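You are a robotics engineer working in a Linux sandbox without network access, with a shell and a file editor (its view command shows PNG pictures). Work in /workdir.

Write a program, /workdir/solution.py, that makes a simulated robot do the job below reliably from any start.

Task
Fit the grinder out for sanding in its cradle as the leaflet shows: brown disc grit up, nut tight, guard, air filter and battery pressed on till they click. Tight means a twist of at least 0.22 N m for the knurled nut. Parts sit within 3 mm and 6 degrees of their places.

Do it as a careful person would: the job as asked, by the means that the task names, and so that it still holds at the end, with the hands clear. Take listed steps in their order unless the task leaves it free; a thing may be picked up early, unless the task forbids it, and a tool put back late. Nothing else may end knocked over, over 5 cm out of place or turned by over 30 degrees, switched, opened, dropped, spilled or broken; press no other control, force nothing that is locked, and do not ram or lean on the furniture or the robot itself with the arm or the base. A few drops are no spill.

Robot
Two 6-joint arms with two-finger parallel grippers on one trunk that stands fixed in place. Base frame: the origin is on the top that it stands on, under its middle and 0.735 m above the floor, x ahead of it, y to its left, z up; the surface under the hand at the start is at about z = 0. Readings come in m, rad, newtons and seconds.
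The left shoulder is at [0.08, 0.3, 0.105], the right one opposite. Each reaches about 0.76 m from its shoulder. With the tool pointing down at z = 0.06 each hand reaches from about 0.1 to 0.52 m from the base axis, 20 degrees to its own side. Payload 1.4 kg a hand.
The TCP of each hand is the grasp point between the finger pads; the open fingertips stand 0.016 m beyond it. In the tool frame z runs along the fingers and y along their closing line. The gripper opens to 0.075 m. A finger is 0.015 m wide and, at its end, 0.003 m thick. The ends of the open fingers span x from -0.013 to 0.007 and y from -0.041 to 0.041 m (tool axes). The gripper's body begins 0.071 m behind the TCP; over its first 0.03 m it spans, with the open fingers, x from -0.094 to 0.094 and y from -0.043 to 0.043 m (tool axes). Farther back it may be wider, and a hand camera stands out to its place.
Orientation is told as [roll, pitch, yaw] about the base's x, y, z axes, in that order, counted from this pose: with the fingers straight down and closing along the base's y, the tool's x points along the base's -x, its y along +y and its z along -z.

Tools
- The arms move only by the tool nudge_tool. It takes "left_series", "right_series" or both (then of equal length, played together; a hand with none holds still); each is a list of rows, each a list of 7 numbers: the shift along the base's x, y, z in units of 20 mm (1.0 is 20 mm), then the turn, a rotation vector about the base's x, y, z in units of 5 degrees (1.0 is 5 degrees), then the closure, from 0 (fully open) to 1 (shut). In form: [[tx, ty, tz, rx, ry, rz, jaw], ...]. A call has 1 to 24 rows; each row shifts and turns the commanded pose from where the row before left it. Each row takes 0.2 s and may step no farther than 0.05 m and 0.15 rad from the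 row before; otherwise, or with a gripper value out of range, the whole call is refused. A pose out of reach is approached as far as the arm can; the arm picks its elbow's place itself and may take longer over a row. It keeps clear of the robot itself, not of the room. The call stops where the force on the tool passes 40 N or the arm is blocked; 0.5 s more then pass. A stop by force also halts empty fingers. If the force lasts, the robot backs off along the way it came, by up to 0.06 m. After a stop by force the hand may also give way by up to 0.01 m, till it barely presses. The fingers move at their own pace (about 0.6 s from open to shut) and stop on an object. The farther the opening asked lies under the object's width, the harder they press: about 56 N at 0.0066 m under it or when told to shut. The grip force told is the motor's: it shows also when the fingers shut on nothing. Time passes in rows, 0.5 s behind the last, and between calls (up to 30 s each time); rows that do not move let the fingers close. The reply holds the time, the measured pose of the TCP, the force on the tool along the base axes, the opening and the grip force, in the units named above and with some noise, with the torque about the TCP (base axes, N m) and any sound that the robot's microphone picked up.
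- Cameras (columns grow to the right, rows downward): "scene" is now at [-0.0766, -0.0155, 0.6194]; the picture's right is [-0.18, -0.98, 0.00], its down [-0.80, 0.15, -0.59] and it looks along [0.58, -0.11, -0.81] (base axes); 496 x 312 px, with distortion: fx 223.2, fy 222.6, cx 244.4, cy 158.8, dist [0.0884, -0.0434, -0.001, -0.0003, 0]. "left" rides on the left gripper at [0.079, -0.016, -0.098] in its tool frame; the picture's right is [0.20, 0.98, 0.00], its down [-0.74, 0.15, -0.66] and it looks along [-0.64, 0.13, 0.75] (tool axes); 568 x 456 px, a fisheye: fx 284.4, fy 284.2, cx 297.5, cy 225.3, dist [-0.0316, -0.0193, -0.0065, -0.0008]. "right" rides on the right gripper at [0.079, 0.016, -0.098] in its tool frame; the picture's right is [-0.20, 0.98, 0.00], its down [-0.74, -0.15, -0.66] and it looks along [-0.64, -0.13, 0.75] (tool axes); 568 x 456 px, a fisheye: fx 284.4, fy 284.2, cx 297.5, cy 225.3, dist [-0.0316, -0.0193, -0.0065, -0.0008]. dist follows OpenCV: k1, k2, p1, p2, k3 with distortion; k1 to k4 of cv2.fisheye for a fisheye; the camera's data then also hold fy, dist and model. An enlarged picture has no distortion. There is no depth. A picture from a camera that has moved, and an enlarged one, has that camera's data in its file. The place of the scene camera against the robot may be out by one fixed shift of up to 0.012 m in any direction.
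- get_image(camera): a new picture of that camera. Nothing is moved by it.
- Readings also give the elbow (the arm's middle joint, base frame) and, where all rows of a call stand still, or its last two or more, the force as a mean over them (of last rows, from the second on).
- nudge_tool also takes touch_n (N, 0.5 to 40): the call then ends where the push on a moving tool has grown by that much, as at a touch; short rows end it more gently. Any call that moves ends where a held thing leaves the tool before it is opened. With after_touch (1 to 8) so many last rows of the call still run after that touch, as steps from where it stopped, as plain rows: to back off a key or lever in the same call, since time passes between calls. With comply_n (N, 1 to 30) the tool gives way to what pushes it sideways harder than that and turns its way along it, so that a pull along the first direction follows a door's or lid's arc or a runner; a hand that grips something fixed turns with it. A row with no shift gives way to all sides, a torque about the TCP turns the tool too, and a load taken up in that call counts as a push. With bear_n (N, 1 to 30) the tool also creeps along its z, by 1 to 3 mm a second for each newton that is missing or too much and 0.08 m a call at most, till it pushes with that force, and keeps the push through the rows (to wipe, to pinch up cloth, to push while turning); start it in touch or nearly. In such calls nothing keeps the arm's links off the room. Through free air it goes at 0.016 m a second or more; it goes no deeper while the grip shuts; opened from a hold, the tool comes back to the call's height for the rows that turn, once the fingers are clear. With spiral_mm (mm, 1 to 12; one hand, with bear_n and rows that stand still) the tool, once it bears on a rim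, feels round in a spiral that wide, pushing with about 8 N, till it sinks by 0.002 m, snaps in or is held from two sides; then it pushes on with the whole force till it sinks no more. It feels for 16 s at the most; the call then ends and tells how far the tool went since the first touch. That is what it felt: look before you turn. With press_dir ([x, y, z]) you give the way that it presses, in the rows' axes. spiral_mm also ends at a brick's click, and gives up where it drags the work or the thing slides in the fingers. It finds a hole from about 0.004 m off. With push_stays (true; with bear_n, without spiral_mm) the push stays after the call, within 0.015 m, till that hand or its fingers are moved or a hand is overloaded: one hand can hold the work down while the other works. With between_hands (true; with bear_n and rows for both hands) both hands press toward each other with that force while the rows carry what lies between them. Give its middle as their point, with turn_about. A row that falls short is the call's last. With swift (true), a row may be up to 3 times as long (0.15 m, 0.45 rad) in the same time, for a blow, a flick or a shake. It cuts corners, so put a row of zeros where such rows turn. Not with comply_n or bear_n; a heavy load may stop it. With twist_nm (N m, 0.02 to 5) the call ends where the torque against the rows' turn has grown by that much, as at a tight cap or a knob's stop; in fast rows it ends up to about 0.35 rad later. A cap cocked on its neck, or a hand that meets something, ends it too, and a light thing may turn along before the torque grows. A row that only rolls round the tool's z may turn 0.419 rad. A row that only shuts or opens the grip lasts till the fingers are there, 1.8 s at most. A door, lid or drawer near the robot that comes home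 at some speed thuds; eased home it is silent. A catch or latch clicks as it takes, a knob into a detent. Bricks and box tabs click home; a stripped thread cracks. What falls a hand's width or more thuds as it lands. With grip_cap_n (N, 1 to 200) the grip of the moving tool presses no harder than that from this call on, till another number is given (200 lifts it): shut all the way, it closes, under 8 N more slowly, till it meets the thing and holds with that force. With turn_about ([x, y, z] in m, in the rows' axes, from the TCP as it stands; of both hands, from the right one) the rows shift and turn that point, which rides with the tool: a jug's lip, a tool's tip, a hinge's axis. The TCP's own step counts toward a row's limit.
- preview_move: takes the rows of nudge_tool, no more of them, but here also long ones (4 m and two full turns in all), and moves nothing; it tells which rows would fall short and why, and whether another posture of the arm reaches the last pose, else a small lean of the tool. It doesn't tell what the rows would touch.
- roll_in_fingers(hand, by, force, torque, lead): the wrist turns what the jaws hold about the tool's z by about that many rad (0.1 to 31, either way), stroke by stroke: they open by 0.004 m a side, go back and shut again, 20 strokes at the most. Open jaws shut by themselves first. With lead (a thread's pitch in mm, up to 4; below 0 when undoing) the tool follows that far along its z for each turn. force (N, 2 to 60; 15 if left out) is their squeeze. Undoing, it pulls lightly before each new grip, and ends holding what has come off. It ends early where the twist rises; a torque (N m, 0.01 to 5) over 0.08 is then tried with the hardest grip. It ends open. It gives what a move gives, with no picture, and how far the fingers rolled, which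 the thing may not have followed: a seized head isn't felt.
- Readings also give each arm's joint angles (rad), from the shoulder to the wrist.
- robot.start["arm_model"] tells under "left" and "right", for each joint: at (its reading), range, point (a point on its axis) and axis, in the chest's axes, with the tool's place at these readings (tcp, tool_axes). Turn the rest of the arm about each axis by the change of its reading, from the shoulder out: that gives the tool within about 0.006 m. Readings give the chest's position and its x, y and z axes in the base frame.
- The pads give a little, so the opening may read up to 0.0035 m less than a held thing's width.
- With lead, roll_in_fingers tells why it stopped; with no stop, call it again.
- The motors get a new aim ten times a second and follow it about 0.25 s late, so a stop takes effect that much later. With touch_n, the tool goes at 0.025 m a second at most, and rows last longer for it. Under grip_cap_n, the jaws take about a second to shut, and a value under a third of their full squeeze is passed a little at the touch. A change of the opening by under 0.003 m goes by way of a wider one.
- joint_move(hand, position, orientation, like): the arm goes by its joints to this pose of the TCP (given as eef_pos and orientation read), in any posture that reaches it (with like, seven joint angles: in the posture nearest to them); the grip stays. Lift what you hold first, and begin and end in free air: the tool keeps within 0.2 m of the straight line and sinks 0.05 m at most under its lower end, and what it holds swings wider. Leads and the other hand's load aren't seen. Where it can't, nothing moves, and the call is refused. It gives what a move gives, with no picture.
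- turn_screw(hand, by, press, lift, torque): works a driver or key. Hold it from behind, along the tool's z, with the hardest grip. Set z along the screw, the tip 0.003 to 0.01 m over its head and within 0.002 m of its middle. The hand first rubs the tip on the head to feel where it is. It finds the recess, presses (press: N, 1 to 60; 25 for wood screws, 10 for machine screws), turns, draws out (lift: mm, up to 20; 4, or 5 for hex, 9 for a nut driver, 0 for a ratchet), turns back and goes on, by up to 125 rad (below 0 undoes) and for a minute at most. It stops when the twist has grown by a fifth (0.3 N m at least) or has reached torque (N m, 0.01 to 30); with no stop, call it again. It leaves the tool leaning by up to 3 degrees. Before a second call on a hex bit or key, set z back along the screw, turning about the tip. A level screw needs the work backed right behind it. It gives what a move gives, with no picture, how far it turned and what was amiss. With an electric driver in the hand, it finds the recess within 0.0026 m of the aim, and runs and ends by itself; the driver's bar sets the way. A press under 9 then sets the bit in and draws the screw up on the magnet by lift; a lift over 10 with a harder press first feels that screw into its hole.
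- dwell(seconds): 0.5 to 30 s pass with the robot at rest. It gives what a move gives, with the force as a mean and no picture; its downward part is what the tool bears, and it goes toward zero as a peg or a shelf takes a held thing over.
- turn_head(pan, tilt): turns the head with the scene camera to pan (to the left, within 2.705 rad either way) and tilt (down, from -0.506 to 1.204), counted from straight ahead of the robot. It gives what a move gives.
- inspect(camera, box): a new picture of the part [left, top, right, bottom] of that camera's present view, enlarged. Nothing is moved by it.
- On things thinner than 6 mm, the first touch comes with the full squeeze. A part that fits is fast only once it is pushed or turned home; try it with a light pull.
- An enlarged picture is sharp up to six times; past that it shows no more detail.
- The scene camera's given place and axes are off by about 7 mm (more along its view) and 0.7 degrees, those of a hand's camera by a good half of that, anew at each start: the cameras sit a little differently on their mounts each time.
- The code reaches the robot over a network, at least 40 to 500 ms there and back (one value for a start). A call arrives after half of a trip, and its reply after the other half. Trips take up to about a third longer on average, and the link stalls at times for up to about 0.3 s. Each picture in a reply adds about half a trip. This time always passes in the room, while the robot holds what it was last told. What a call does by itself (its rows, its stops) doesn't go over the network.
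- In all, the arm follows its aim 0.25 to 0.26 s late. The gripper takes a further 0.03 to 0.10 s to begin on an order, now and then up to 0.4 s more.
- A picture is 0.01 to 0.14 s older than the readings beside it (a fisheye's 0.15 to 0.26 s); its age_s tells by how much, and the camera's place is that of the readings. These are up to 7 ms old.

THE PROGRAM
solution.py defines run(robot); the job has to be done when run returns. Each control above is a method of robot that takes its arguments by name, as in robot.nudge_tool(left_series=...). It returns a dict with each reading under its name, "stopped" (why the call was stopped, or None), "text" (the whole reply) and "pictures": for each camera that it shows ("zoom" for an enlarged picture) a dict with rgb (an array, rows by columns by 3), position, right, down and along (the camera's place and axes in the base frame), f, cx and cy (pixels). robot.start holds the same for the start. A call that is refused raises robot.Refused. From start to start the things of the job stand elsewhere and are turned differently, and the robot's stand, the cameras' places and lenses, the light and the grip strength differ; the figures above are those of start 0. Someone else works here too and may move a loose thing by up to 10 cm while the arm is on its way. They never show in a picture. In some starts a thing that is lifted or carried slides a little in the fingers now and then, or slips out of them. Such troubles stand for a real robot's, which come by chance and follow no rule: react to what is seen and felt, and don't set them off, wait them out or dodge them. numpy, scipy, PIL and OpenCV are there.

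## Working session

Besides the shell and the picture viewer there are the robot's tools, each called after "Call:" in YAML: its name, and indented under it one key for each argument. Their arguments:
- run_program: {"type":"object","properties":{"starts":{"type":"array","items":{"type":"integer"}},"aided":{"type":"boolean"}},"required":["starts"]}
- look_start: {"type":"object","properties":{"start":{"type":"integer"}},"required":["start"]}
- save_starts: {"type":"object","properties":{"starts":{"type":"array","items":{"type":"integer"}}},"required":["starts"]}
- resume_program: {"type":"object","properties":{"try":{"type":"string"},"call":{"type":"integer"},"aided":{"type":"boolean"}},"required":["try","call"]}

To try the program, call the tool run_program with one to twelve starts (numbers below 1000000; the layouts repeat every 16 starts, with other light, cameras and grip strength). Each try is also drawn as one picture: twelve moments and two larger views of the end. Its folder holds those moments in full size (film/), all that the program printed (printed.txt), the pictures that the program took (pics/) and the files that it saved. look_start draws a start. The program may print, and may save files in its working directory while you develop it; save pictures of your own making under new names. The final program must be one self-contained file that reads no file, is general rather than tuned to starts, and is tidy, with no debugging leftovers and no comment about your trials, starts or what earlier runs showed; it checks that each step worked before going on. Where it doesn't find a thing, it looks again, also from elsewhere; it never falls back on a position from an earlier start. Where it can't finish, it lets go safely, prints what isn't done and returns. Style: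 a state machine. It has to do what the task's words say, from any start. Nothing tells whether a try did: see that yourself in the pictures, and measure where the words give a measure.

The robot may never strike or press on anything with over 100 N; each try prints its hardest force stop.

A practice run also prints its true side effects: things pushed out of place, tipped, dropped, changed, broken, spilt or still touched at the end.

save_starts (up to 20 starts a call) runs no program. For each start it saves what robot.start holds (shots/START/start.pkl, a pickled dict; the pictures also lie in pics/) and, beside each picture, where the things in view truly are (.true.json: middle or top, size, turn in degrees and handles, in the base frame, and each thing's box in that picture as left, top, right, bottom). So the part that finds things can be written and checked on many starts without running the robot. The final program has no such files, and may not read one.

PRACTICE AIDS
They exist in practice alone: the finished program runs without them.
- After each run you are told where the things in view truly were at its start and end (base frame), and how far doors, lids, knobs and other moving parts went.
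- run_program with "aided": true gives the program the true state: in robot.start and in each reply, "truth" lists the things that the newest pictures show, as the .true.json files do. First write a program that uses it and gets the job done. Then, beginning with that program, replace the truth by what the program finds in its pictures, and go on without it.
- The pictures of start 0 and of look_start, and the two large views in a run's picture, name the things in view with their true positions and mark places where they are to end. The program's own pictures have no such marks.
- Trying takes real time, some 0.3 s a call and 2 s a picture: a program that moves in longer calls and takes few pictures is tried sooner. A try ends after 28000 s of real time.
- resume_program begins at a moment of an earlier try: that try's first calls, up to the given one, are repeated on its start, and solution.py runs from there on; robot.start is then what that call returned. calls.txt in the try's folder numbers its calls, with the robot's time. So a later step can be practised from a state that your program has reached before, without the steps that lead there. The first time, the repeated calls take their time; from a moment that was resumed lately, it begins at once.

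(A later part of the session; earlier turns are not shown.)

```bash
cd /workdir; cat src/20_shapes.py
```

```text
# ---------------------------------------------------------------------------------------------------------------------
# Shapes: edges for the cameras, convex solids for occlusion and clearance. The builders' measures are in mm.
# ---------------------------------------------------------------------------------------------------------------------

CREASE, OUTLINE, MARK, ROUND = range(4)


class Shape:
    """An edge sample holds its place, its direction, the normals of the two faces at it, a radius and a kind."""

    def __init__(self, step=3.0):
        self.step, self.samples, self.solids, self.patches = step, [], [], []

    def _edge(self, P, direction, first, second, radius, kind):
        if second is None:
            second, kind = first, MARK
        columns = (P * MM, unit(direction), unit(first), unit(second), [radius * MM], [kind])
        self.samples.append(np.hstack([np.broadcast_to(c, (len(P), np.shape(c)[-1])) for c in columns]))

    def line(self, A, B, first, second=None, radius=0.0, kind=CREASE):
        A, B = np.array(A, float), np.array(B, float)
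        count = max(2, round(norm(B - A) / self.step))
        self._edge(A + (np.arange(count)[:, None] + 0.5) / count * (B - A), B - A, first, second, radius, kind)

    def arc(self, R, z, first, second=None, radius=0.0, kind=CREASE, span=(0, 360), at=(0, 0, 0), axes=np.eye(3)):
        """An arc about the third axis; its faces' normals are given as (outward, along the axis)."""
        count = round(max(R / self.step, 3) * (span[1] - span[0]) * DEG)
        out, up = circle(count, *span) @ axes, axes[2]
        normals = [n and n[0] * out + n[1] * up for n in (first, second)]
        self._edge(at + R * out + z * up, np.cross(up, out), *normals, radius, kind)

    def rod(self, A, B, R, side=(0, 0, 0)):
        """The two outlines of a cylinder, or the one toward the given side."""
        self.line(A, B, side, side, R, ROUND)
        self.line(B, A, side, side, R, ROUND)

    def solid(self, points):
        self.solids.append(np.array(points, float) * MM)

    def drum(self, *levels, at=(0, 0, 0)):
        """A round solid through the given (radius, height) pairs."""
        self.solid(np.vstack([at + R * circle(16 if R > 10 else 8) + z * EZ for R, z in levels]))

    def block(self, low, high):
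        self.solid(list(product(*zip(low, high))))

    def box(self, corner, opposite, radius=0.0, kind=CREASE, skip=()):
        """A block and its edges, but for those of the faces in skip, given as (axis, 0 or 1)."""
        low, high = np.minimum(corner, opposite) * 1.0, np.maximum(corner, opposite) * 1.0
        ends, axes = np.array([low + radius, high - radius]), np.eye(3)
        for k, a, b in product(range(3), (0, 1), (0, 1)):
            i, j = (k + 1) % 3, (k + 2) % 3
            if (i, a) not in skip and (j, b) not in skip:
                A, B = ends.copy()
                A[i] = B[i] = ends[a, i]
                A[j] = B[j] = ends[b, j]
                self.line(A, B, axes[i] * (2 * a - 1), axes[j] * (2 * b - 1), radius, kind)
        self.block(low + 0.3 * radius, high - 0.3 * radius)

    def patch(self, colour, points):
        """Points at which a picture of the thing shows this colour."""
        self.patches.append((colour, np.array(points, float) * MM))

    def finish(self):
        A = np.vstack(self.samples or [np.zeros((0, 14))])
        self.P, self.direction, self.first, self.second = np.split(A[:, :12], 4, axis=1)
        self.radius, self.kind = A[:, 12:13], A[:, 13]
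        faces = [np.unique(ConvexHull(points).equations.round(6), axis=0) for points in self.solids]
        self.planes, self.starts = np.vstack(faces), np.cumsum([0] + [len(f) for f in faces[:-1]])
        corners = np.vstack(self.solids)
        self.low, self.high = corners.min(0), corners.max(0)
        self.middle, self.reach = (self.low + self.high) / 2, norm(self.high - self.low) / 2
        points = np.vstack([corners, self.P])
        self.skin = points[np.unique((points / 0.008).round(), axis=0, return_index=True)[1]]
        return self

    def contour(self, eye):
        """The edges as seen from the eye: points, outward normals, whether they face it, whether they are outline."""
        sight = unit(self.P - eye)
        a, b = (self.first * sight).sum(1), (self.second * sight).sum(1)
        mean, normal = unit(self.first + self.second), unit(np.cross(self.direction, sight))
        rounded, outward = self.kind == ROUND, (normal * mean).sum(1) >= 0
        outline = rounded | (a * b < 0)
        grazed = unit(normal - sight * self.radius / norm(self.P - eye, axis=1, keepdims=True))
        normal = np.where(rounded[:, None], grazed, np.where(outward[:, None], normal, -normal))
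        facing = np.where(rounded, outward, outline | ((np.maximum(a, b) < -0.12) & (self.kind != OUTLINE)))
        facing &= np.abs((self.direction * sight).sum(1)) < 0.97
        return self.P + self.radius * np.where(outline[:, None], normal, mean), normal, facing, outline

    def hides(self, eye, X, slack=0.002):
        """Which of the points X lie behind this thing as seen from the eye."""
        length, sight = norm(X - eye, axis=1), unit(X - eye)
        hidden = norm(np.cross(sight, self.middle - eye), axis=1) < self.reach
        rate = sight[hidden] @ self.planes[:, :3].T
        rate[np.abs(rate) < 1e-9] = 1e-9
        way = -(self.planes[:, :3] @ eye + self.planes[:, 3]) / rate
        enter = np.maximum.reduceat(np.where(rate < 0, way, -9), self.starts, 1)
        leave = np.minimum.reduceat(np.where(rate > 0, way, 9), self.starts, 1)
        hidden[hidden] = ((enter < leave) & (leave > 0) & (enter < length[hidden, None] - slack)).any(1)
        return hidden

    def distance(self, X, matters):
        """A lower bound of the points' distances from the thing; it is close where they are under matters."""
        distance = np.maximum(self.low - X, X - self.high).max(-1)
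        near = distance < matters
        heights = X[near] @ self.planes[:, :3].T + self.planes[:, 3]
        distance[near] = np.maximum(distance[near], np.maximum.reduceat(heights, self.starts, 1).min(1))
        return distance


def lattice(*values):
    return list(product(*values))


def grinder_shape():
    """Origin under the spindle on the table, x toward the battery, y along the side handle."""
    s = Shape()
    s.rod((0, 0, 125), (0, 0, 161.5), 4.6)
    s.arc(4.4, 163.7, (0, 1))
    s.drum((4.7, 121), (4.7, 164))
    s.arc(8.8, 121.7, (0, 1))
    s.arc(20.1, 119.8, (0, 1), (1, 0), 1.9)
    s.rod((0, 0, 100), (0, 0, 119), 22)
    s.arc(22, 98.6, (0, 1), (1, 0))
    s.drum((22, 98), (22, 121.5))
    head, motor, grip = (33.1, 33.0, 104.9, 16.3), (28.3, 46.8, 102.0, 22.7), (24.4, 49.6, 98.7, 16.0)

    def section(x, half, low, high, r):
        return [(x, side * (half - r + r * np.cos(a)), z + up * r * np.sin(a))
                for side in (-1, 1) for z, up in ((low + r, -1), (high - r, 1)) for a in np.arange(4) * np.pi / 6]

    for x, (half, low, high, r) in ((40.2, head), (115.4, motor)):
        s.line((x, r - half, high), (x, half - r, high), EZ)
        for side, span in ((1, (0, 90)), (-1, (90, 180))):
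            s.line((x, side * half, low + r), (x, side * half, high - r), side * EY)
            s.arc(r, 0, (1, 0), span=span, at=(x, side * (half - r), high - r), axes=np.array([EY, EZ, EX]))
    for (x0, x1, (half, low, high, r)), side in product(((20, 50, head), (75, 115, motor), (132, 180, grip)), (-1, 1)):
        for z, up in ((low + r, -1), (high - r, 1)):
            s.line((x0, side * (half - r), z), (x1, side * (half - r), z), side * EY, up * EZ, r, OUTLINE)
    s.solid(section(-31, 12, 45, 85, 8) + section(-15, *head) + section(52, *head))
    s.solid(section(52, *head) + section(70, *motor))
    s.solid(section(70, *motor) + section(116, *motor))
    s.solid(section(115, *grip) + section(190, *grip))
    s.solid(section(188, *grip) + section(206, 27, 30, 109, 6))
    s.box((205.6, -28.8, 28.3), (215.1, 28.8, 111.4), 1.4)
    for side in (-1, 1):
        s.box((215.1, side * 20.4, 33.3), (223.5, side * 29, 103.5), 0.5)
        s.box((220.4, side * 14.6, 33.3), (223.5, side * 20.4, 103.5), 0.5, skip=[(1, int(side > 0))])
        for x in (136.8 + 5.5 * slot + edge for slot in range(6) for edge in (0, 2.6)):
            s.line((x, side * 24.2, 60), (x, side * 24.2, 84), side * EY)
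    s.box((70.4, -32.9, 67.9), (94.7, -22, 80.7), 1.5)
    s.rod((2, 70, 73.6), (2, 120, 73.6), 14.4)
    s.solid([(2 + 15 * x, y, 73.6 + 15 * z) for x, z, _ in circle(8) for y in (30, 135)])
    s.patch("purple", lattice(range(48, 112, 8), (-14, 0, 14), (88, 96)))
    s.patch("dark", lattice(range(125, 200, 10), (-10, 10), (70, 90)) + lattice([2], range(60, 130, 8), [74]))
    s.patch("grey", lattice((-12, 0, 12, 24), (-14, 0, 14), (80, 98)))
    return s.finish()


def cradle_shape():
    """In the frame of a grinder that lies in its place."""
    s, foot = Shape(4.0), [(2, 0)]
    s.box((-59.4, -60, 0), (235.5, 60, 13.3), 0.3)
    s.box((-47.4, -29.1, 13.3), (-32.3, 29.1, 79.3), 0.3, skip=foot)
    s.box((-33.2, -33.9, 13.3), (11.8, 33.9, 38.3), 0.3, skip=foot)
    for side in (-1, 1):
        s.box((30.8, side * 34.8, 13.3), (56.2, side * 49.6, 83.9), 0.3, skip=foot)
        s.box((196.9, side * 30.5, 13.3), (218.3, side * 45.5, 78.9), 0.3, skip=foot)
        for x in (-47.4, 100.8):
            s.arc(3.6, 15.1, (0, 1), at=(x, side * 48.1, 0))
    return s.finish()


def guard_shape():
    """Origin in the middle of the ring's underside, x toward the shield."""
    s, half = Shape(), (-90, 90)
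    s.arc(23, 14.7, (0, 1), (-1, 0), kind=OUTLINE)
    s.arc(23, 0, (0, -1), (-1, 0), kind=OUTLINE)
    s.arc(27.7, 14.7, (0, 1), (1, 0), kind=OUTLINE, span=(90, 270))
    s.arc(27.7, 0, (0, -1), (1, 0))
    s.rod((0, 0, 1), (0, 0, 13.7), 27.7)
    for R, z, first, second in ((58, 53.4, (0, 1), (1, 0)), (56, 53.4, (0, 1), (-1, 0)),
                                (58, 17.4, (1, -1), (1, 0)), (54.2, 13.6, (0, -1), (1, -1))):
        s.arc(R, z, first, second, kind=OUTLINE, span=half)
    s.rod((0, 0, 17.4), (0, 0, 52.4), 58, EX)
    for side in (-1, 1):
        s.line((0, side * 58, 17.4), (0, side * 58, 53.4), side * EY, -EX, kind=OUTLINE)
        s.line((0, side * 56, 17.4), (0, side * 56, 53.4), -side * EY, -EX, kind=OUTLINE)
        s.line((0, side * 27.7, 14.7), (0, side * 53, 14.7), EZ, -EX, kind=OUTLINE)
        s.line((0, side * 27.7, 13.6), (0, side * 53, 13.6), -EZ, -EX, kind=OUTLINE)
    for radii, heights, first, last, count in (((23.3, 27.7), (0, 14.7), 0, 360, 12), ((27, 55), (13.4, 14.9), *half, 6),
                                               ((56.3, 58), (16, 53.4), *half, 12)):
        angles = np.linspace(first, last, count + 1) * DEG
        for pair in zip(angles, angles[1:]):
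            s.solid([(r * np.cos(a), r * np.sin(a), z) for r, a, z in product(radii, pair, heights)])
    s.box((-35.9, -7.9, 0.8), (-27.3, 7.9, 14.4), 1.0, OUTLINE)
    s.patch("dark", np.vstack([R * circle(12, -80, 80) + z * EZ for R, z in ((57, 45), (57, 25), (40, 14))]))
    s.patch("orange", lattice((-33, -30), (-4, 0, 4), (7, 13)))
    return s.finish()


def flange_shape():
    s = Shape(2.0)
    s.arc(5.9, 7.6, (0, 1), (-1, 1))
    s.arc(18.7, 7.3, (0, 1), (1, 0), 0.3)
    s.arc(18.7, 0.3, (0, -1), (1, 0), 0.3)
    s.rod((0, 0, 0.3), (0, 0, 7.3), 19)
    s.drum((19, 0), (19, 7.6))
    s.patch("grey", np.vstack([R * circle(12) + 7.6 * EZ for R in (9, 15)]))
    return s.finish()


def nut_shape():
    s = Shape(2.0)
    s.arc(5.4, 14, (0, 1), (-1, 0))
    s.arc(18.5, 14, (0, 1), (1, 1))
    s.arc(19.5, 11.5, (1, 1), (1, 0), kind=OUTLINE)
    s.arc(19.5, 2.9, (1, -1), (1, 0), kind=OUTLINE)
    s.arc(16.5, 0, (0, -1), (1, -0.6))
    s.rod((0, 0, 2.9), (0, 0, 11.5), 19.8)
    s.drum((16.3, 0), (19.5, 2.9), (19.5, 11.5), (18.3, 14))
    s.patch("gold", np.vstack([R * circle(12) + z * EZ for R, z in ((9, 14), (15, 14), (16, 6))]))
    return s.finish()


def pad_shape():
    s = Shape()
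    s.arc(5, 18, (0, 1), (-1, 0))
    s.arc(49, 17.2, (0, 1), (1, 0), 0.8, OUTLINE)
    s.arc(49.8, 11.5, (0.2, -1), (1, 0))
    s.rod((0, 0, 11.5), (0, 0, 17), 49.8)
    s.arc(17, 0, (0, -1), (1, -0.3))
    s.arc(18.8, 4.7, (0.2, -1), (1, -0.3))
    s.drum((18.8, 4.7), (50, 11.5), (50, 18))
    s.drum((17, 0), (18.8, 4.7))
    s.patch("red", np.vstack([R * circle(16) + 17 * EZ for R in (20, 44)]))
    return s.finish()


def disc_shape(colour):
    s = Shape()
    s.arc(49.6, 0.5, (0.01, 1), (0.01, -1), 0.5)
    s.drum((50, 0), (50, 1))
    s.patch(colour, np.vstack([R * circle(16) + EZ for R in (20, 44)]))
    return s.finish()


def stand_shape():
    s = Shape()
    s.rod((0, 0, 12), (0, 0, 58), 14.8)
    s.arc(25.1, 6.6, (0, 1), (1, 0), 1.0)
    s.arc(26.1, 0, (0, -1), (1, 0))
    for levels in (((26.1, 0), (26.1, 7.6)), ((15, 0), (15, 60)), ((4, 60), (4, 66))):
        s.drum(*levels)
    return s.finish()


def filter_shape():
    """Origin between its feet, x along the body that it straddles."""
    s = Shape()
    s.box((-20.9, -28.4, 40.4), (20.9, 28.4, 44.1), 1.3, OUTLINE)
    for side in (-1, 1):
        s.box((-20.9, side * 24.6, 0), (20.9, side * 28.4, 40.4), 1.3, OUTLINE, skip=[(2, 1)])
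    s.patch("orange", lattice((-17, -6, 6, 17), (-25, -12, 0, 12, 25), [44]) + lattice((-18, 18), (-27, 27), (8, 25)))
    return s.finish()


def battery_shape():
    """Origin in its underside, x away from the tongue."""
    s = Shape()
    s.box((-16.6, -31.3, 0), (27.5, 31.3, 98.6), 4.8, OUTLINE)
    s.box((-25, -20.3, 5.4), (-21.1, 20.3, 74.6), 0.5, OUTLINE)
    s.box((-21.1, -14.1, 5.4), (-16.6, 14.1, 74.6), 0.5, OUTLINE)
    s.box((-12.7, -12.9, 98.1), (1.1, 12.9, 100.6), 0.6, OUTLINE)
    for side in (-1, 1):
        s.line((19.6, side * 31.3, 6), (19.6, side * 31.3, 90.6), side * EY)
    s.patch("dark", lattice((-11, 22), (-26, 26), (8, 35, 62, 90)) + lattice((8, 16), (-20, 0, 20), [98]))
    s.patch("orange", lattice((-9, -3), (-8, 0, 8), [100]))
    return s.finish()


@lru_cache(maxsize=64)
def hand_shape(gap):
    """In the tool frame, with the fingers this many mm apart."""
    s, outlines = Shape(2.5), ((5.2, 3.1, 16), (6.7, 7.2, -13), (8.5, 19.9, -47.5))
    back = ((-5.8, 0.6, 16), (-19.6, 0.6, 0), (-57.6, 2.3, -48))
    for sign in (-1, 1):
        def at(x, y, z):
            return np.array([x, sign * (gap / 2 + y), z])

        inward, front = -sign * EY, [at(*p) for p in outlines]
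        s.line(at(5.2, 0.6, 15), at(8.1, 0.6, -40), EX, inward, kind=OUTLINE)
        s.line(at(5.2, 0.6, 16), at(*back[0]), EZ, inward, kind=OUTLINE)
        s.line(at(5.2, 1.1, 16), at(5.2, 2.6, 16), EZ, EX, kind=OUTLINE)
        for k, (A, B) in enumerate(zip(front, front[1:])):
            s.line(A, B, EX, sign * np.cross(A - B, EX), kind=OUTLINE)
            s.line(at(*back[k]), at(*back[k + 1]), inward, EZ - 1.2 * EX, kind=OUTLINE)
        s.solid([at(x, y, z) for z, xs, thick in ((16, (-5.8, 5.2), 3.1), (0, (-19.6, 6), 5.4), (-13, (-30, 6.7), 7.2))
                 for x in xs for y in (0.4, thick)])
        s.solid([at(x, y, z) for z, xs, thick in ((-13, (-30, 6.7), 7.2), (-48, (-58, 8.5), 20), (-71, (-80, 9), 23))
                 for x in xs for y in (0.4, thick)])
    s.block((-94, -45, -101), (12, 45, -68))
    return s.finish()


def row_of_balls(A, B, radius, count):
    return [(*p, radius) for p in np.linspace(A, B, count)]


# Balls (x, y, z, radius) that cover the links, by the index of their frames.
LINK_BALLS = {link: np.array(balls) * MM for link, balls in {
    1: row_of_balls((0, 0, 0), (0, 0, 264), 50, 7),
    2: row_of_balls((0, 0, 10), (50, 0, 60), 48, 2) + row_of_balls((90, 0, 60), (215, 0, 60), 40, 5),
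    3: row_of_balls((0, -14, 0), (0, 14, 0), 36, 2) + row_of_balls((35, 0, 45), (74, 0, 65), 42, 2),
    4: row_of_balls((-15, 0, 0), (55, 0, 0), 34, 4),
}.items()}


@lru_cache(maxsize=64)
def hand_balls(side, gap):
    """Points on the fingers and balls that cover the rest of the hand and its camera, in the tool frame."""
    balls = []
    for sign, z in product((-1, 1), (16, 11, 5, -3, -13, -25, -37, -48, -60, -70)):
        front, back, thick = (np.interp(-z, (-16, 0, 13, 48, 71), values) for values in
                              ((5.2, 6, 6.7, 8.5, 9), (-5.8, -19.6, -30, -60, -84), (3.1, 5.4, 7.2, 20, 23)))
        across = np.linspace(back, front, 2 if z > 5 else 3)
        balls += [(x, sign * (gap / 2 + y), z, 0) for x in across for y in (0, thick)]
    balls += [(x, y, -85, 19) for x in (-78, -52, -26, 0) for y in (-30, -10, 10, 30)]
    camera = (87, -17 * SIDES[side], -108)
    balls += row_of_balls((-10, 0, -127), camera, 13, 7) + [(*camera, 24)]
    return np.array(balls) * MM


def pillar_shape(radius, height):
    s = Shape()
    s.drum((radius, 0), (radius, height))
    return s.finish()


def arm_foot_shape():
    s = Shape()
    s.block((-50, -105, 0), (45, 105, 8))
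    s.drum((45, 0), (45, 70))
    return s.finish()


def leaflet_shape(width):
    """Origin in the middle of its foot, x toward its back."""
    s = Shape()
    s.solid([(x, y, z) for x, z in ((0, 0), (0, 15), (85, 275), (200, 275), (200, 0)) for y in (-width / 2, width / 2)])
    return s.finish()
```

```bash
cd /workdir; ls runs; cat dev/tail0.py; cat p.sh; grep "==" runs/024*/printed.txt | cut -c1-60 | head -80
```

```text
002_start0
003_start0
004_start2
005_start12
006_start28
007_start16
007_start17
007_start18
007_start19
007_start20
007_start21
007_start22
007_start23
008_start24
008_start25
008_start26
008_start27
008_start28
008_start29
008_start30
008_start31
009_start2
010_start2
011_start2
012_start2
013_start2
014_start2
015_start2
016_start2
017_start2
018_start2
019_start2
020_start2
021_start2
022_start2
023_start2
024_start7

# ======================================= development harness =======================================
import pickle, time, os, sys, traceback
np.set_printoptions(precision=1, suppress=True, linewidth=200)
class Logged:
    def __init__(s, robot):
        s._r, s.log, s.start, s.Refused, s.n, s.truth = robot, [], robot.start, robot.Refused, 0, {}
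        s._add('start', {}, robot.start)
    def _add(s, name, kw, r):
        d = {k: v for k, v in r.items()}
        d['pictures'] = {c: dict(p) for c, p in r.get('pictures', {}).items()}
        s.log.append((name, kw, d))
        for t in r.get('truth') or []: s.truth[t['name']] = t
    def __getattr__(s, name):
        def call(**kw):
            r = getattr(s._r, name)(**kw); s.n += 1; s._add(name, kw, r)
            return r
        return call
    def save(s):
        pickle.dump(s.log, open('log.pkl', 'wb'))
#!/bin/sh
# p.sh RUN [from to]: short view of a run's prints
f=$(ls -d /workdir/runs/$1* | head -1)/printed.txt
sed -e 's/ sd \[[^]]*\]//' -e 's/  */ /g' -e 's/\[ /[/g' $f | awk -v a=${2:-0} -v b=${3:-99999} '{n=$1; gsub(/\[/,"",n); if (n+0>=a && n+0<=b || n+0==0) print}' | cut -c1-${4:-170}
[  0    0s] == survey ['guard'] left  TRUE [ 256. -306.   27
[ 10   27s] == find ['guard'] left  TRUE [ 256. -306.   27.]
[ 10   27s] == approach ['guard'] left  TRUE [ 256. -306.   
[ 12   48s] == close_in ['guard'] right  TRUE [ 256. -306.  
[ 15   55s] == grasp ['guard'] right  TRUE [ 256. -306.   27
[ 16   56s] == lift ['guard'] right  TRUE [ 257. -306.   28.
[ 18   60s] == carry ['guard'] right  TRUE [ 253. -309.   84
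[ 18   60s] == set_aside ['guard'] right  TRUE [ 253. -309. 
[ 25   94s] == approach ['guard'] right  TRUE [189.  -9.  27
[ 27  105s] == close_in ['guard'] right  TRUE [189.  -9.  27
[ 30  110s] == grasp ['guard'] right  TRUE [189.  -9.  27.] 
[ 31  111s] == lift ['guard'] right  TRUE [185.  -9.  28.] z
[ 33  115s] == carry ['guard'] right  TRUE [182. -14.  77.] 
[ 37  124s] == align ['guard'] right  off [-1.4 -1.1 83.9] s
[ 47  148s] == insert ['guard'] right  off [ 0.2 -0.5 18.8] 
[ 53  162s] == press ['guard'] right  off [-0.9 -0.3  2.2] s
[ 56  168s] == release ['guard'] right  off [-0.1 -0.2  0.1]
[ 58  174s] == verify ['guard'] right  off [-0.1 -0.2  0.1] 
[ 60  180s] == find ['flange'] right  TRUE [346. 186.   4.] 
[ 60  180s] == approach ['flange'] right  TRUE [346. 186.   
[ 62  201s] == close_in ['flange'] left  TRUE [346. 186.   4
[ 65  210s] == drag ['flange'] left  TRUE [346. 186.   4.] z
[ 74  262s] == approach ['flange'] left  TRUE [398. 182.   4
[ 76  269s] == take_stock ['flange'] left  TRUE [398. 182.  
[ 78  275s] == find ['flange'] left  TRUE [398. 182.   4.] z
[ 80  282s] == approach ['flange'] left  TRUE [398. 182.   4
[ 82  303s] == close_in ['flange'] left  TRUE [398. 182.   4
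[ 85  312s] == drag ['flange'] left  TRUE [398. 182.   4.] z
[ 90  333s] == approach ['flange'] left  TRUE [412. 179.   4
[ 92  340s] == take_stock ['flange'] left  TRUE [412. 179.  
[ 94  344s] == find ['flange'] left  TRUE [412. 179.   4.] z
[ 96  350s] == approach ['flange'] left  TRUE [412. 179.   4
[ 98  369s] == close_in ['flange'] left  TRUE [412. 179.   4
[101  377s] == drag ['flange'] left  TRUE [412. 179.   4.] z
[107  407s] == approach ['flange'] left  TRUE [466. 171.   4
[109  414s] == close_in ['flange'] left  TRUE [466. 171.   4
[112  423s] == grasp ['flange'] left  TRUE [466. 171.   4.] 
[113  425s] == lift ['flange'] left  TRUE [467. 173.   4.] z
[115  432s] == carry ['flange'] left  TRUE [462. 175.  52.] 
[118  444s] == align ['flange'] left  off [-1.   1.4 65.6] s
[125  471s] == insert ['flange'] left  off [-0.1  0.2 41.4] 
[134  504s] == release ['flange'] left  off [0.3 0.6 3.2] sd
[137  512s] == verify ['flange'] left  off [0.3 0.6 3.2] sd 
[139  518s] == find ['pad'] left  TRUE [280. 240.  69.] z60 
[139  518s] == approach ['pad'] left  TRUE [280. 240.  69.] 
[142  531s] == close_in ['pad'] left  TRUE [280. 240.  69.] 
[146  543s] == grasp ['pad'] left  TRUE [280. 240.  69.] z60
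[149  552s] == lift ['pad'] left  TRUE [283. 243.  79.] z38 
[151  560s] == carry ['pad'] left  TRUE [281. 245. 122.] z81
[154  571s] == align ['pad'] left  off [-3.8  6.8 54.7] sd [
[159  588s] == insert ['pad'] left  off [ 0.8  1.  34.6] sd 
[168  623s] == release ['pad'] left  off [-0.5 -0.1  3.7] sd
[171  632s] == verify ['pad'] left  off [-0.5 -0.1  3.7] sd 
[174  639s] == find ['disc'] left  TRUE [436. 217.  42.] z-9
[174  639s] == approach ['disc'] left  TRUE [436. 217.  42.]
[177  655s] == take_stock ['disc'] left  TRUE [436. 217.  42
[177  655s] == find ['disc'] left  TRUE [436. 217.  42.] z-9
[186  684s] == take_stock ['disc'] left  TRUE [436. 217.  42
[186  684s] == find ['disc'] left  TRUE [436. 217.  42.] z-9
[206  743s] == take_stock ['disc'] left  TRUE [436. 217.  42
[206  744s] == find ['disc'] left  TRUE [436. 217.  42.] z-9
[225  798s] == take_stock ['disc'] right  TRUE [436. 217.  4
[225  798s] == find ['disc'] right  TRUE [436. 217.  42.] z-
[245  855s] == take_stock ['disc'] right  TRUE [436. 217.  4
[245  855s] == find ['disc'] right  TRUE [436. 217.  42.] z-
[264  912s] == take_stock ['disc'] right  TRUE [436. 217.  4
[264  912s] == find ['disc'] right  TRUE [436. 217.  42.] z-
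[283  971s] == take_stock ['disc'] right  TRUE [436. 217.  4
[283  971s] == find ['disc'] right  TRUE [436. 217.  42.] z-
[302 1025s] == take_stock ['disc'] right  TRUE [436. 217.  4
[305 1030s] == find ['disc'] right  TRUE [436. 217.  42.] z-
[325 1096s] == give_up ['disc'] left  TRUE [436. 217.  42.] 
```

```bash
cd /workdir; cat dev/C.py dev/D.py dev/J.py; cat /tmp/h.py /tmp/d.py; cat ed.py
```

```text
exec(open('/workdir/dev/D.py').read())
import gzip
class _FakeRobot:
    start=dict({s+k:v for s in SIDES for k,v in(('_eef_pos',[.4,0.3*SIDES[s],.1]),('_orientation',[0,0,0]),('_finger_gap',0.07),('_force',[0,0,0]))},text='')
def cp(run,call):
    f=glob.glob(f'/workdir/runs/{run}*/cp/{call:03d}.gz')[0]; d=pickle.load(gzip.open(f))
    J=Job(_FakeRobot()); W=J.world; W.__dict__.update(d['world'])
    W.shapes={n:KINDS[n].shape if n in KINDS else cradle_shape() if n=='cradle' else leaflet_shape(d['leaf']) if n=='leaflet' else stand_shape() for n in d['shapes']}
    J.arms.__dict__.update(d['arms']); J.eyes.unseen=d['unseen']; J.eyes.lens={c:Picture(c,p) for c,p in d['lens'].items()}
    J.__dict__.update(d['job']); J.truth=d['truth']
    if d['take']: J.take=Take(**dict(d['take'],grip=Grip(**d['take']['grip'])))
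    return J
exec(open('/workdir/dev/L.py').read())
TN={'guard':'black guard','flange':'steel flange','nut':'knurled nut','pad':'red backing pad','disc':'brown sanding disc','blue disc':'blue sanding disc','filter':'orange air filter','battery':'battery pack'}
def survey(s):
    L=loadrun(7 if s<24 else 8,s); tr={}
    for n,k,d in L:
        for t in d.get('truth') or []: tr[t['name']]=t
    W=World(); last=[d for n,k,d in L if 'left_eef_pos' in d][-1]
    for h in SIDES: W.read_arm(h,joint_angles(h,tool_reading(last,h)),last[h+'_finger_gap'])
    Z=[d['pictures']['zoom'] for n,k,d in L if n=='inspect']; pic=Picture.joined([Picture('scene',z) for z in Z])
    W.put('scene camera',camera_pose(Z[0]),spread((6,6,12),0.6))
    return W,pic,tr
def true_pose(tr,k):
    t=tr[TN[k]]; return shift(*t['centre'][:2],t['foot_top_z'][0])@turn(2,t['yaw']*DEG)@shift({'guard':-.0095,'battery':-.002}.get(k,0))
def overlay(W,pic,names,im=None,col=(0,255,0)):
    im=pic.rgb.copy() if im is None else im
    for n in names:
        T=W.relative(n,pic.camera+' camera')[0]
        u=pic.edges_of(W.shape(n),T,W.hider(W.eye(pic.camera),(n,),pic.camera))[0]
        for p in u: cv2.circle(im,tuple(int(round(v*16)) for v in p),12,col,-1,cv2.LINE_AA,4)
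    return im
def crop(W,pic,im,X,r=70,k=3):
    u=pic.project(carry(inverse(W.eye(pic.camera)),np.array([X])))[0].astype(int)
    return cv2.resize(np.pad(im,((r,r),(r,r),(0,0)))[u[1]:u[1]+2*r,u[0]:u[0]+2*r],None,fx=k,fy=k,interpolation=cv2.INTER_CUBIC)
def layout(s,done=()):
    W,pic,tr=survey(s); W.joints={h:PARK.copy() for h in SIDES}
    for n in 'left','right': pass
    E=Eyes(None,W); X,shown=E.in_view(pic,TABLE[::3,::3]); E.find_leaflet(pic,pic.colour_layers(X[shown])['white'])
    g=tr['cordless grinder']['centre']; G=shift(0.36,g[1]+0.096)@turn(2,-np.pi/2); C=spread(1,1)
    W.add('grinder',KINDS['grinder'].shape,G,C); W.add('cradle',cradle_shape(),G,C)
    for k in TN:
        T=true_pose(tr,k); W.add(k,KINDS[k].shape,T,C)
        if KINDS[k].level: W.add(k+' stand',stand_shape(),shift(*T[:2,3]),C)
    return W
def describe(W,name,t):
    T=t.tool(W.pose(name)); z=T[:3,2]; x=T[:3,0]
    tilt=np.arccos(-z[2])/DEG; head=np.arctan2(*(z[1::-1] if tilt>1 else -x[1::-1]))/DEG
    return f"{t.side[0]} h{head:.0f} t{tilt:.0f}{'v' if t.way[2]==-1 else ''}{'' if t.direct else ' S'} {t.score:.2f}"
exec(open('/workdir/dev/L.py').read())
def moves(L):
    aim={s:tool_reading(L[0][2],s) for s in SIDES}; q0={s:joint_angles(s,aim[s]) for s in SIDES}; out=[]
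    for i,(n,k,d) in enumerate(L):
        if n!='nudge_tool': continue
        for s in SIDES:
            if s+'_series' not in k: continue
            A=[joint_angles(s,aim[s])]
            for r in k[s+'_series']:
                r=np.array(r); aim[s]=pose(aim[s][:3,3]+r[:3]*0.02,Rotation.from_rotvec(r[3:6]*5*DEG).as_matrix()@aim[s][:3,:3]); A.append(joint_angles(s,aim[s]))
            q=joint_angles(s,tool_reading(d,s))
            if d['stopped']: aim[s]=tool_reading(d,s)
            else: out.append(dict(i=i,s=s,A=np.array(A),q=q,q0=q0[s],gap=d[s+'_finger_gap'],F=np.array(d[s+'_force']),gf=d[s+'_gripper_force']))
            q0[s]=q
    return out
def grav(s,q):
    F=link_frames(s,q); J=joint_twists(s,q); o=[]
    for P in (F[2][:3,3],F[3][:3,3],F[5][:3,3],F[6][:3,3]): o.append(np.r_[EZ,np.cross(P,EZ)]@J)
    return np.array(o)
exec(open('/workdir/dev/J.py').read())
M=moves(loadrun(int(sys.argv[1]),int(sys.argv[2])))
f=lambda v:' '.join('%4.0f'%x for x in v*1000)
for m in M:
    if int(sys.argv[3])<=m['i']<=int(sys.argv[4]):
        A=m['A']; print('%3d %s n%2d  dA %s | last3 %s | dq %s | e %s'%(m['i'],m['s'][0],len(A)-1,f(A[-1]-A[0]),f(A[-1]-A[max(-4,-len(A))]),f(m['q']-m['q0']),f(A[-1]-m['q'])))
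exec(open('/workdir/dev/D.py').read())
def fitted(W,name):
    for n in PARTS:
        if n==name: break
        W.add(n,KINDS[n].shape,PARTS[n].at(PARTS[n].seat[2]),spread(1,1),'grinder')
for s in map(int,sys.argv[2:]):
  for name in sys.argv[1].split(','):
    W=layout(s+16); fitted(W,name); C=Chooser(W,Planner(W)); o=f'{s} {name}'
    for k in range(3):
        t0=time.time(); T=C.best_takes(name,k<2)
        if not T: o+=' NONE'; break
        t=T[0]; o+=f' | {describe(W,name,t)} ({time.time()-t0:.0f}s)'
        if t.slide is None: break
        o+=f' drag {(t.slide[-1]*(1000,1000,0,57,57,57)).round()} n{len(t.slide)}'; W.value[name]=shift(*t.slide[-1,:3])@W.value[name]
    print(o,flush=True)
def sub(f,a,b,n=1):
    f='/workdir/src/'+f if not f.startswith(('/','dev')) else f
    s=open(f).read(); assert s.count(a)==n,(f,a,s.count(a)); open(f,'w').write(s.replace(a,b))
```

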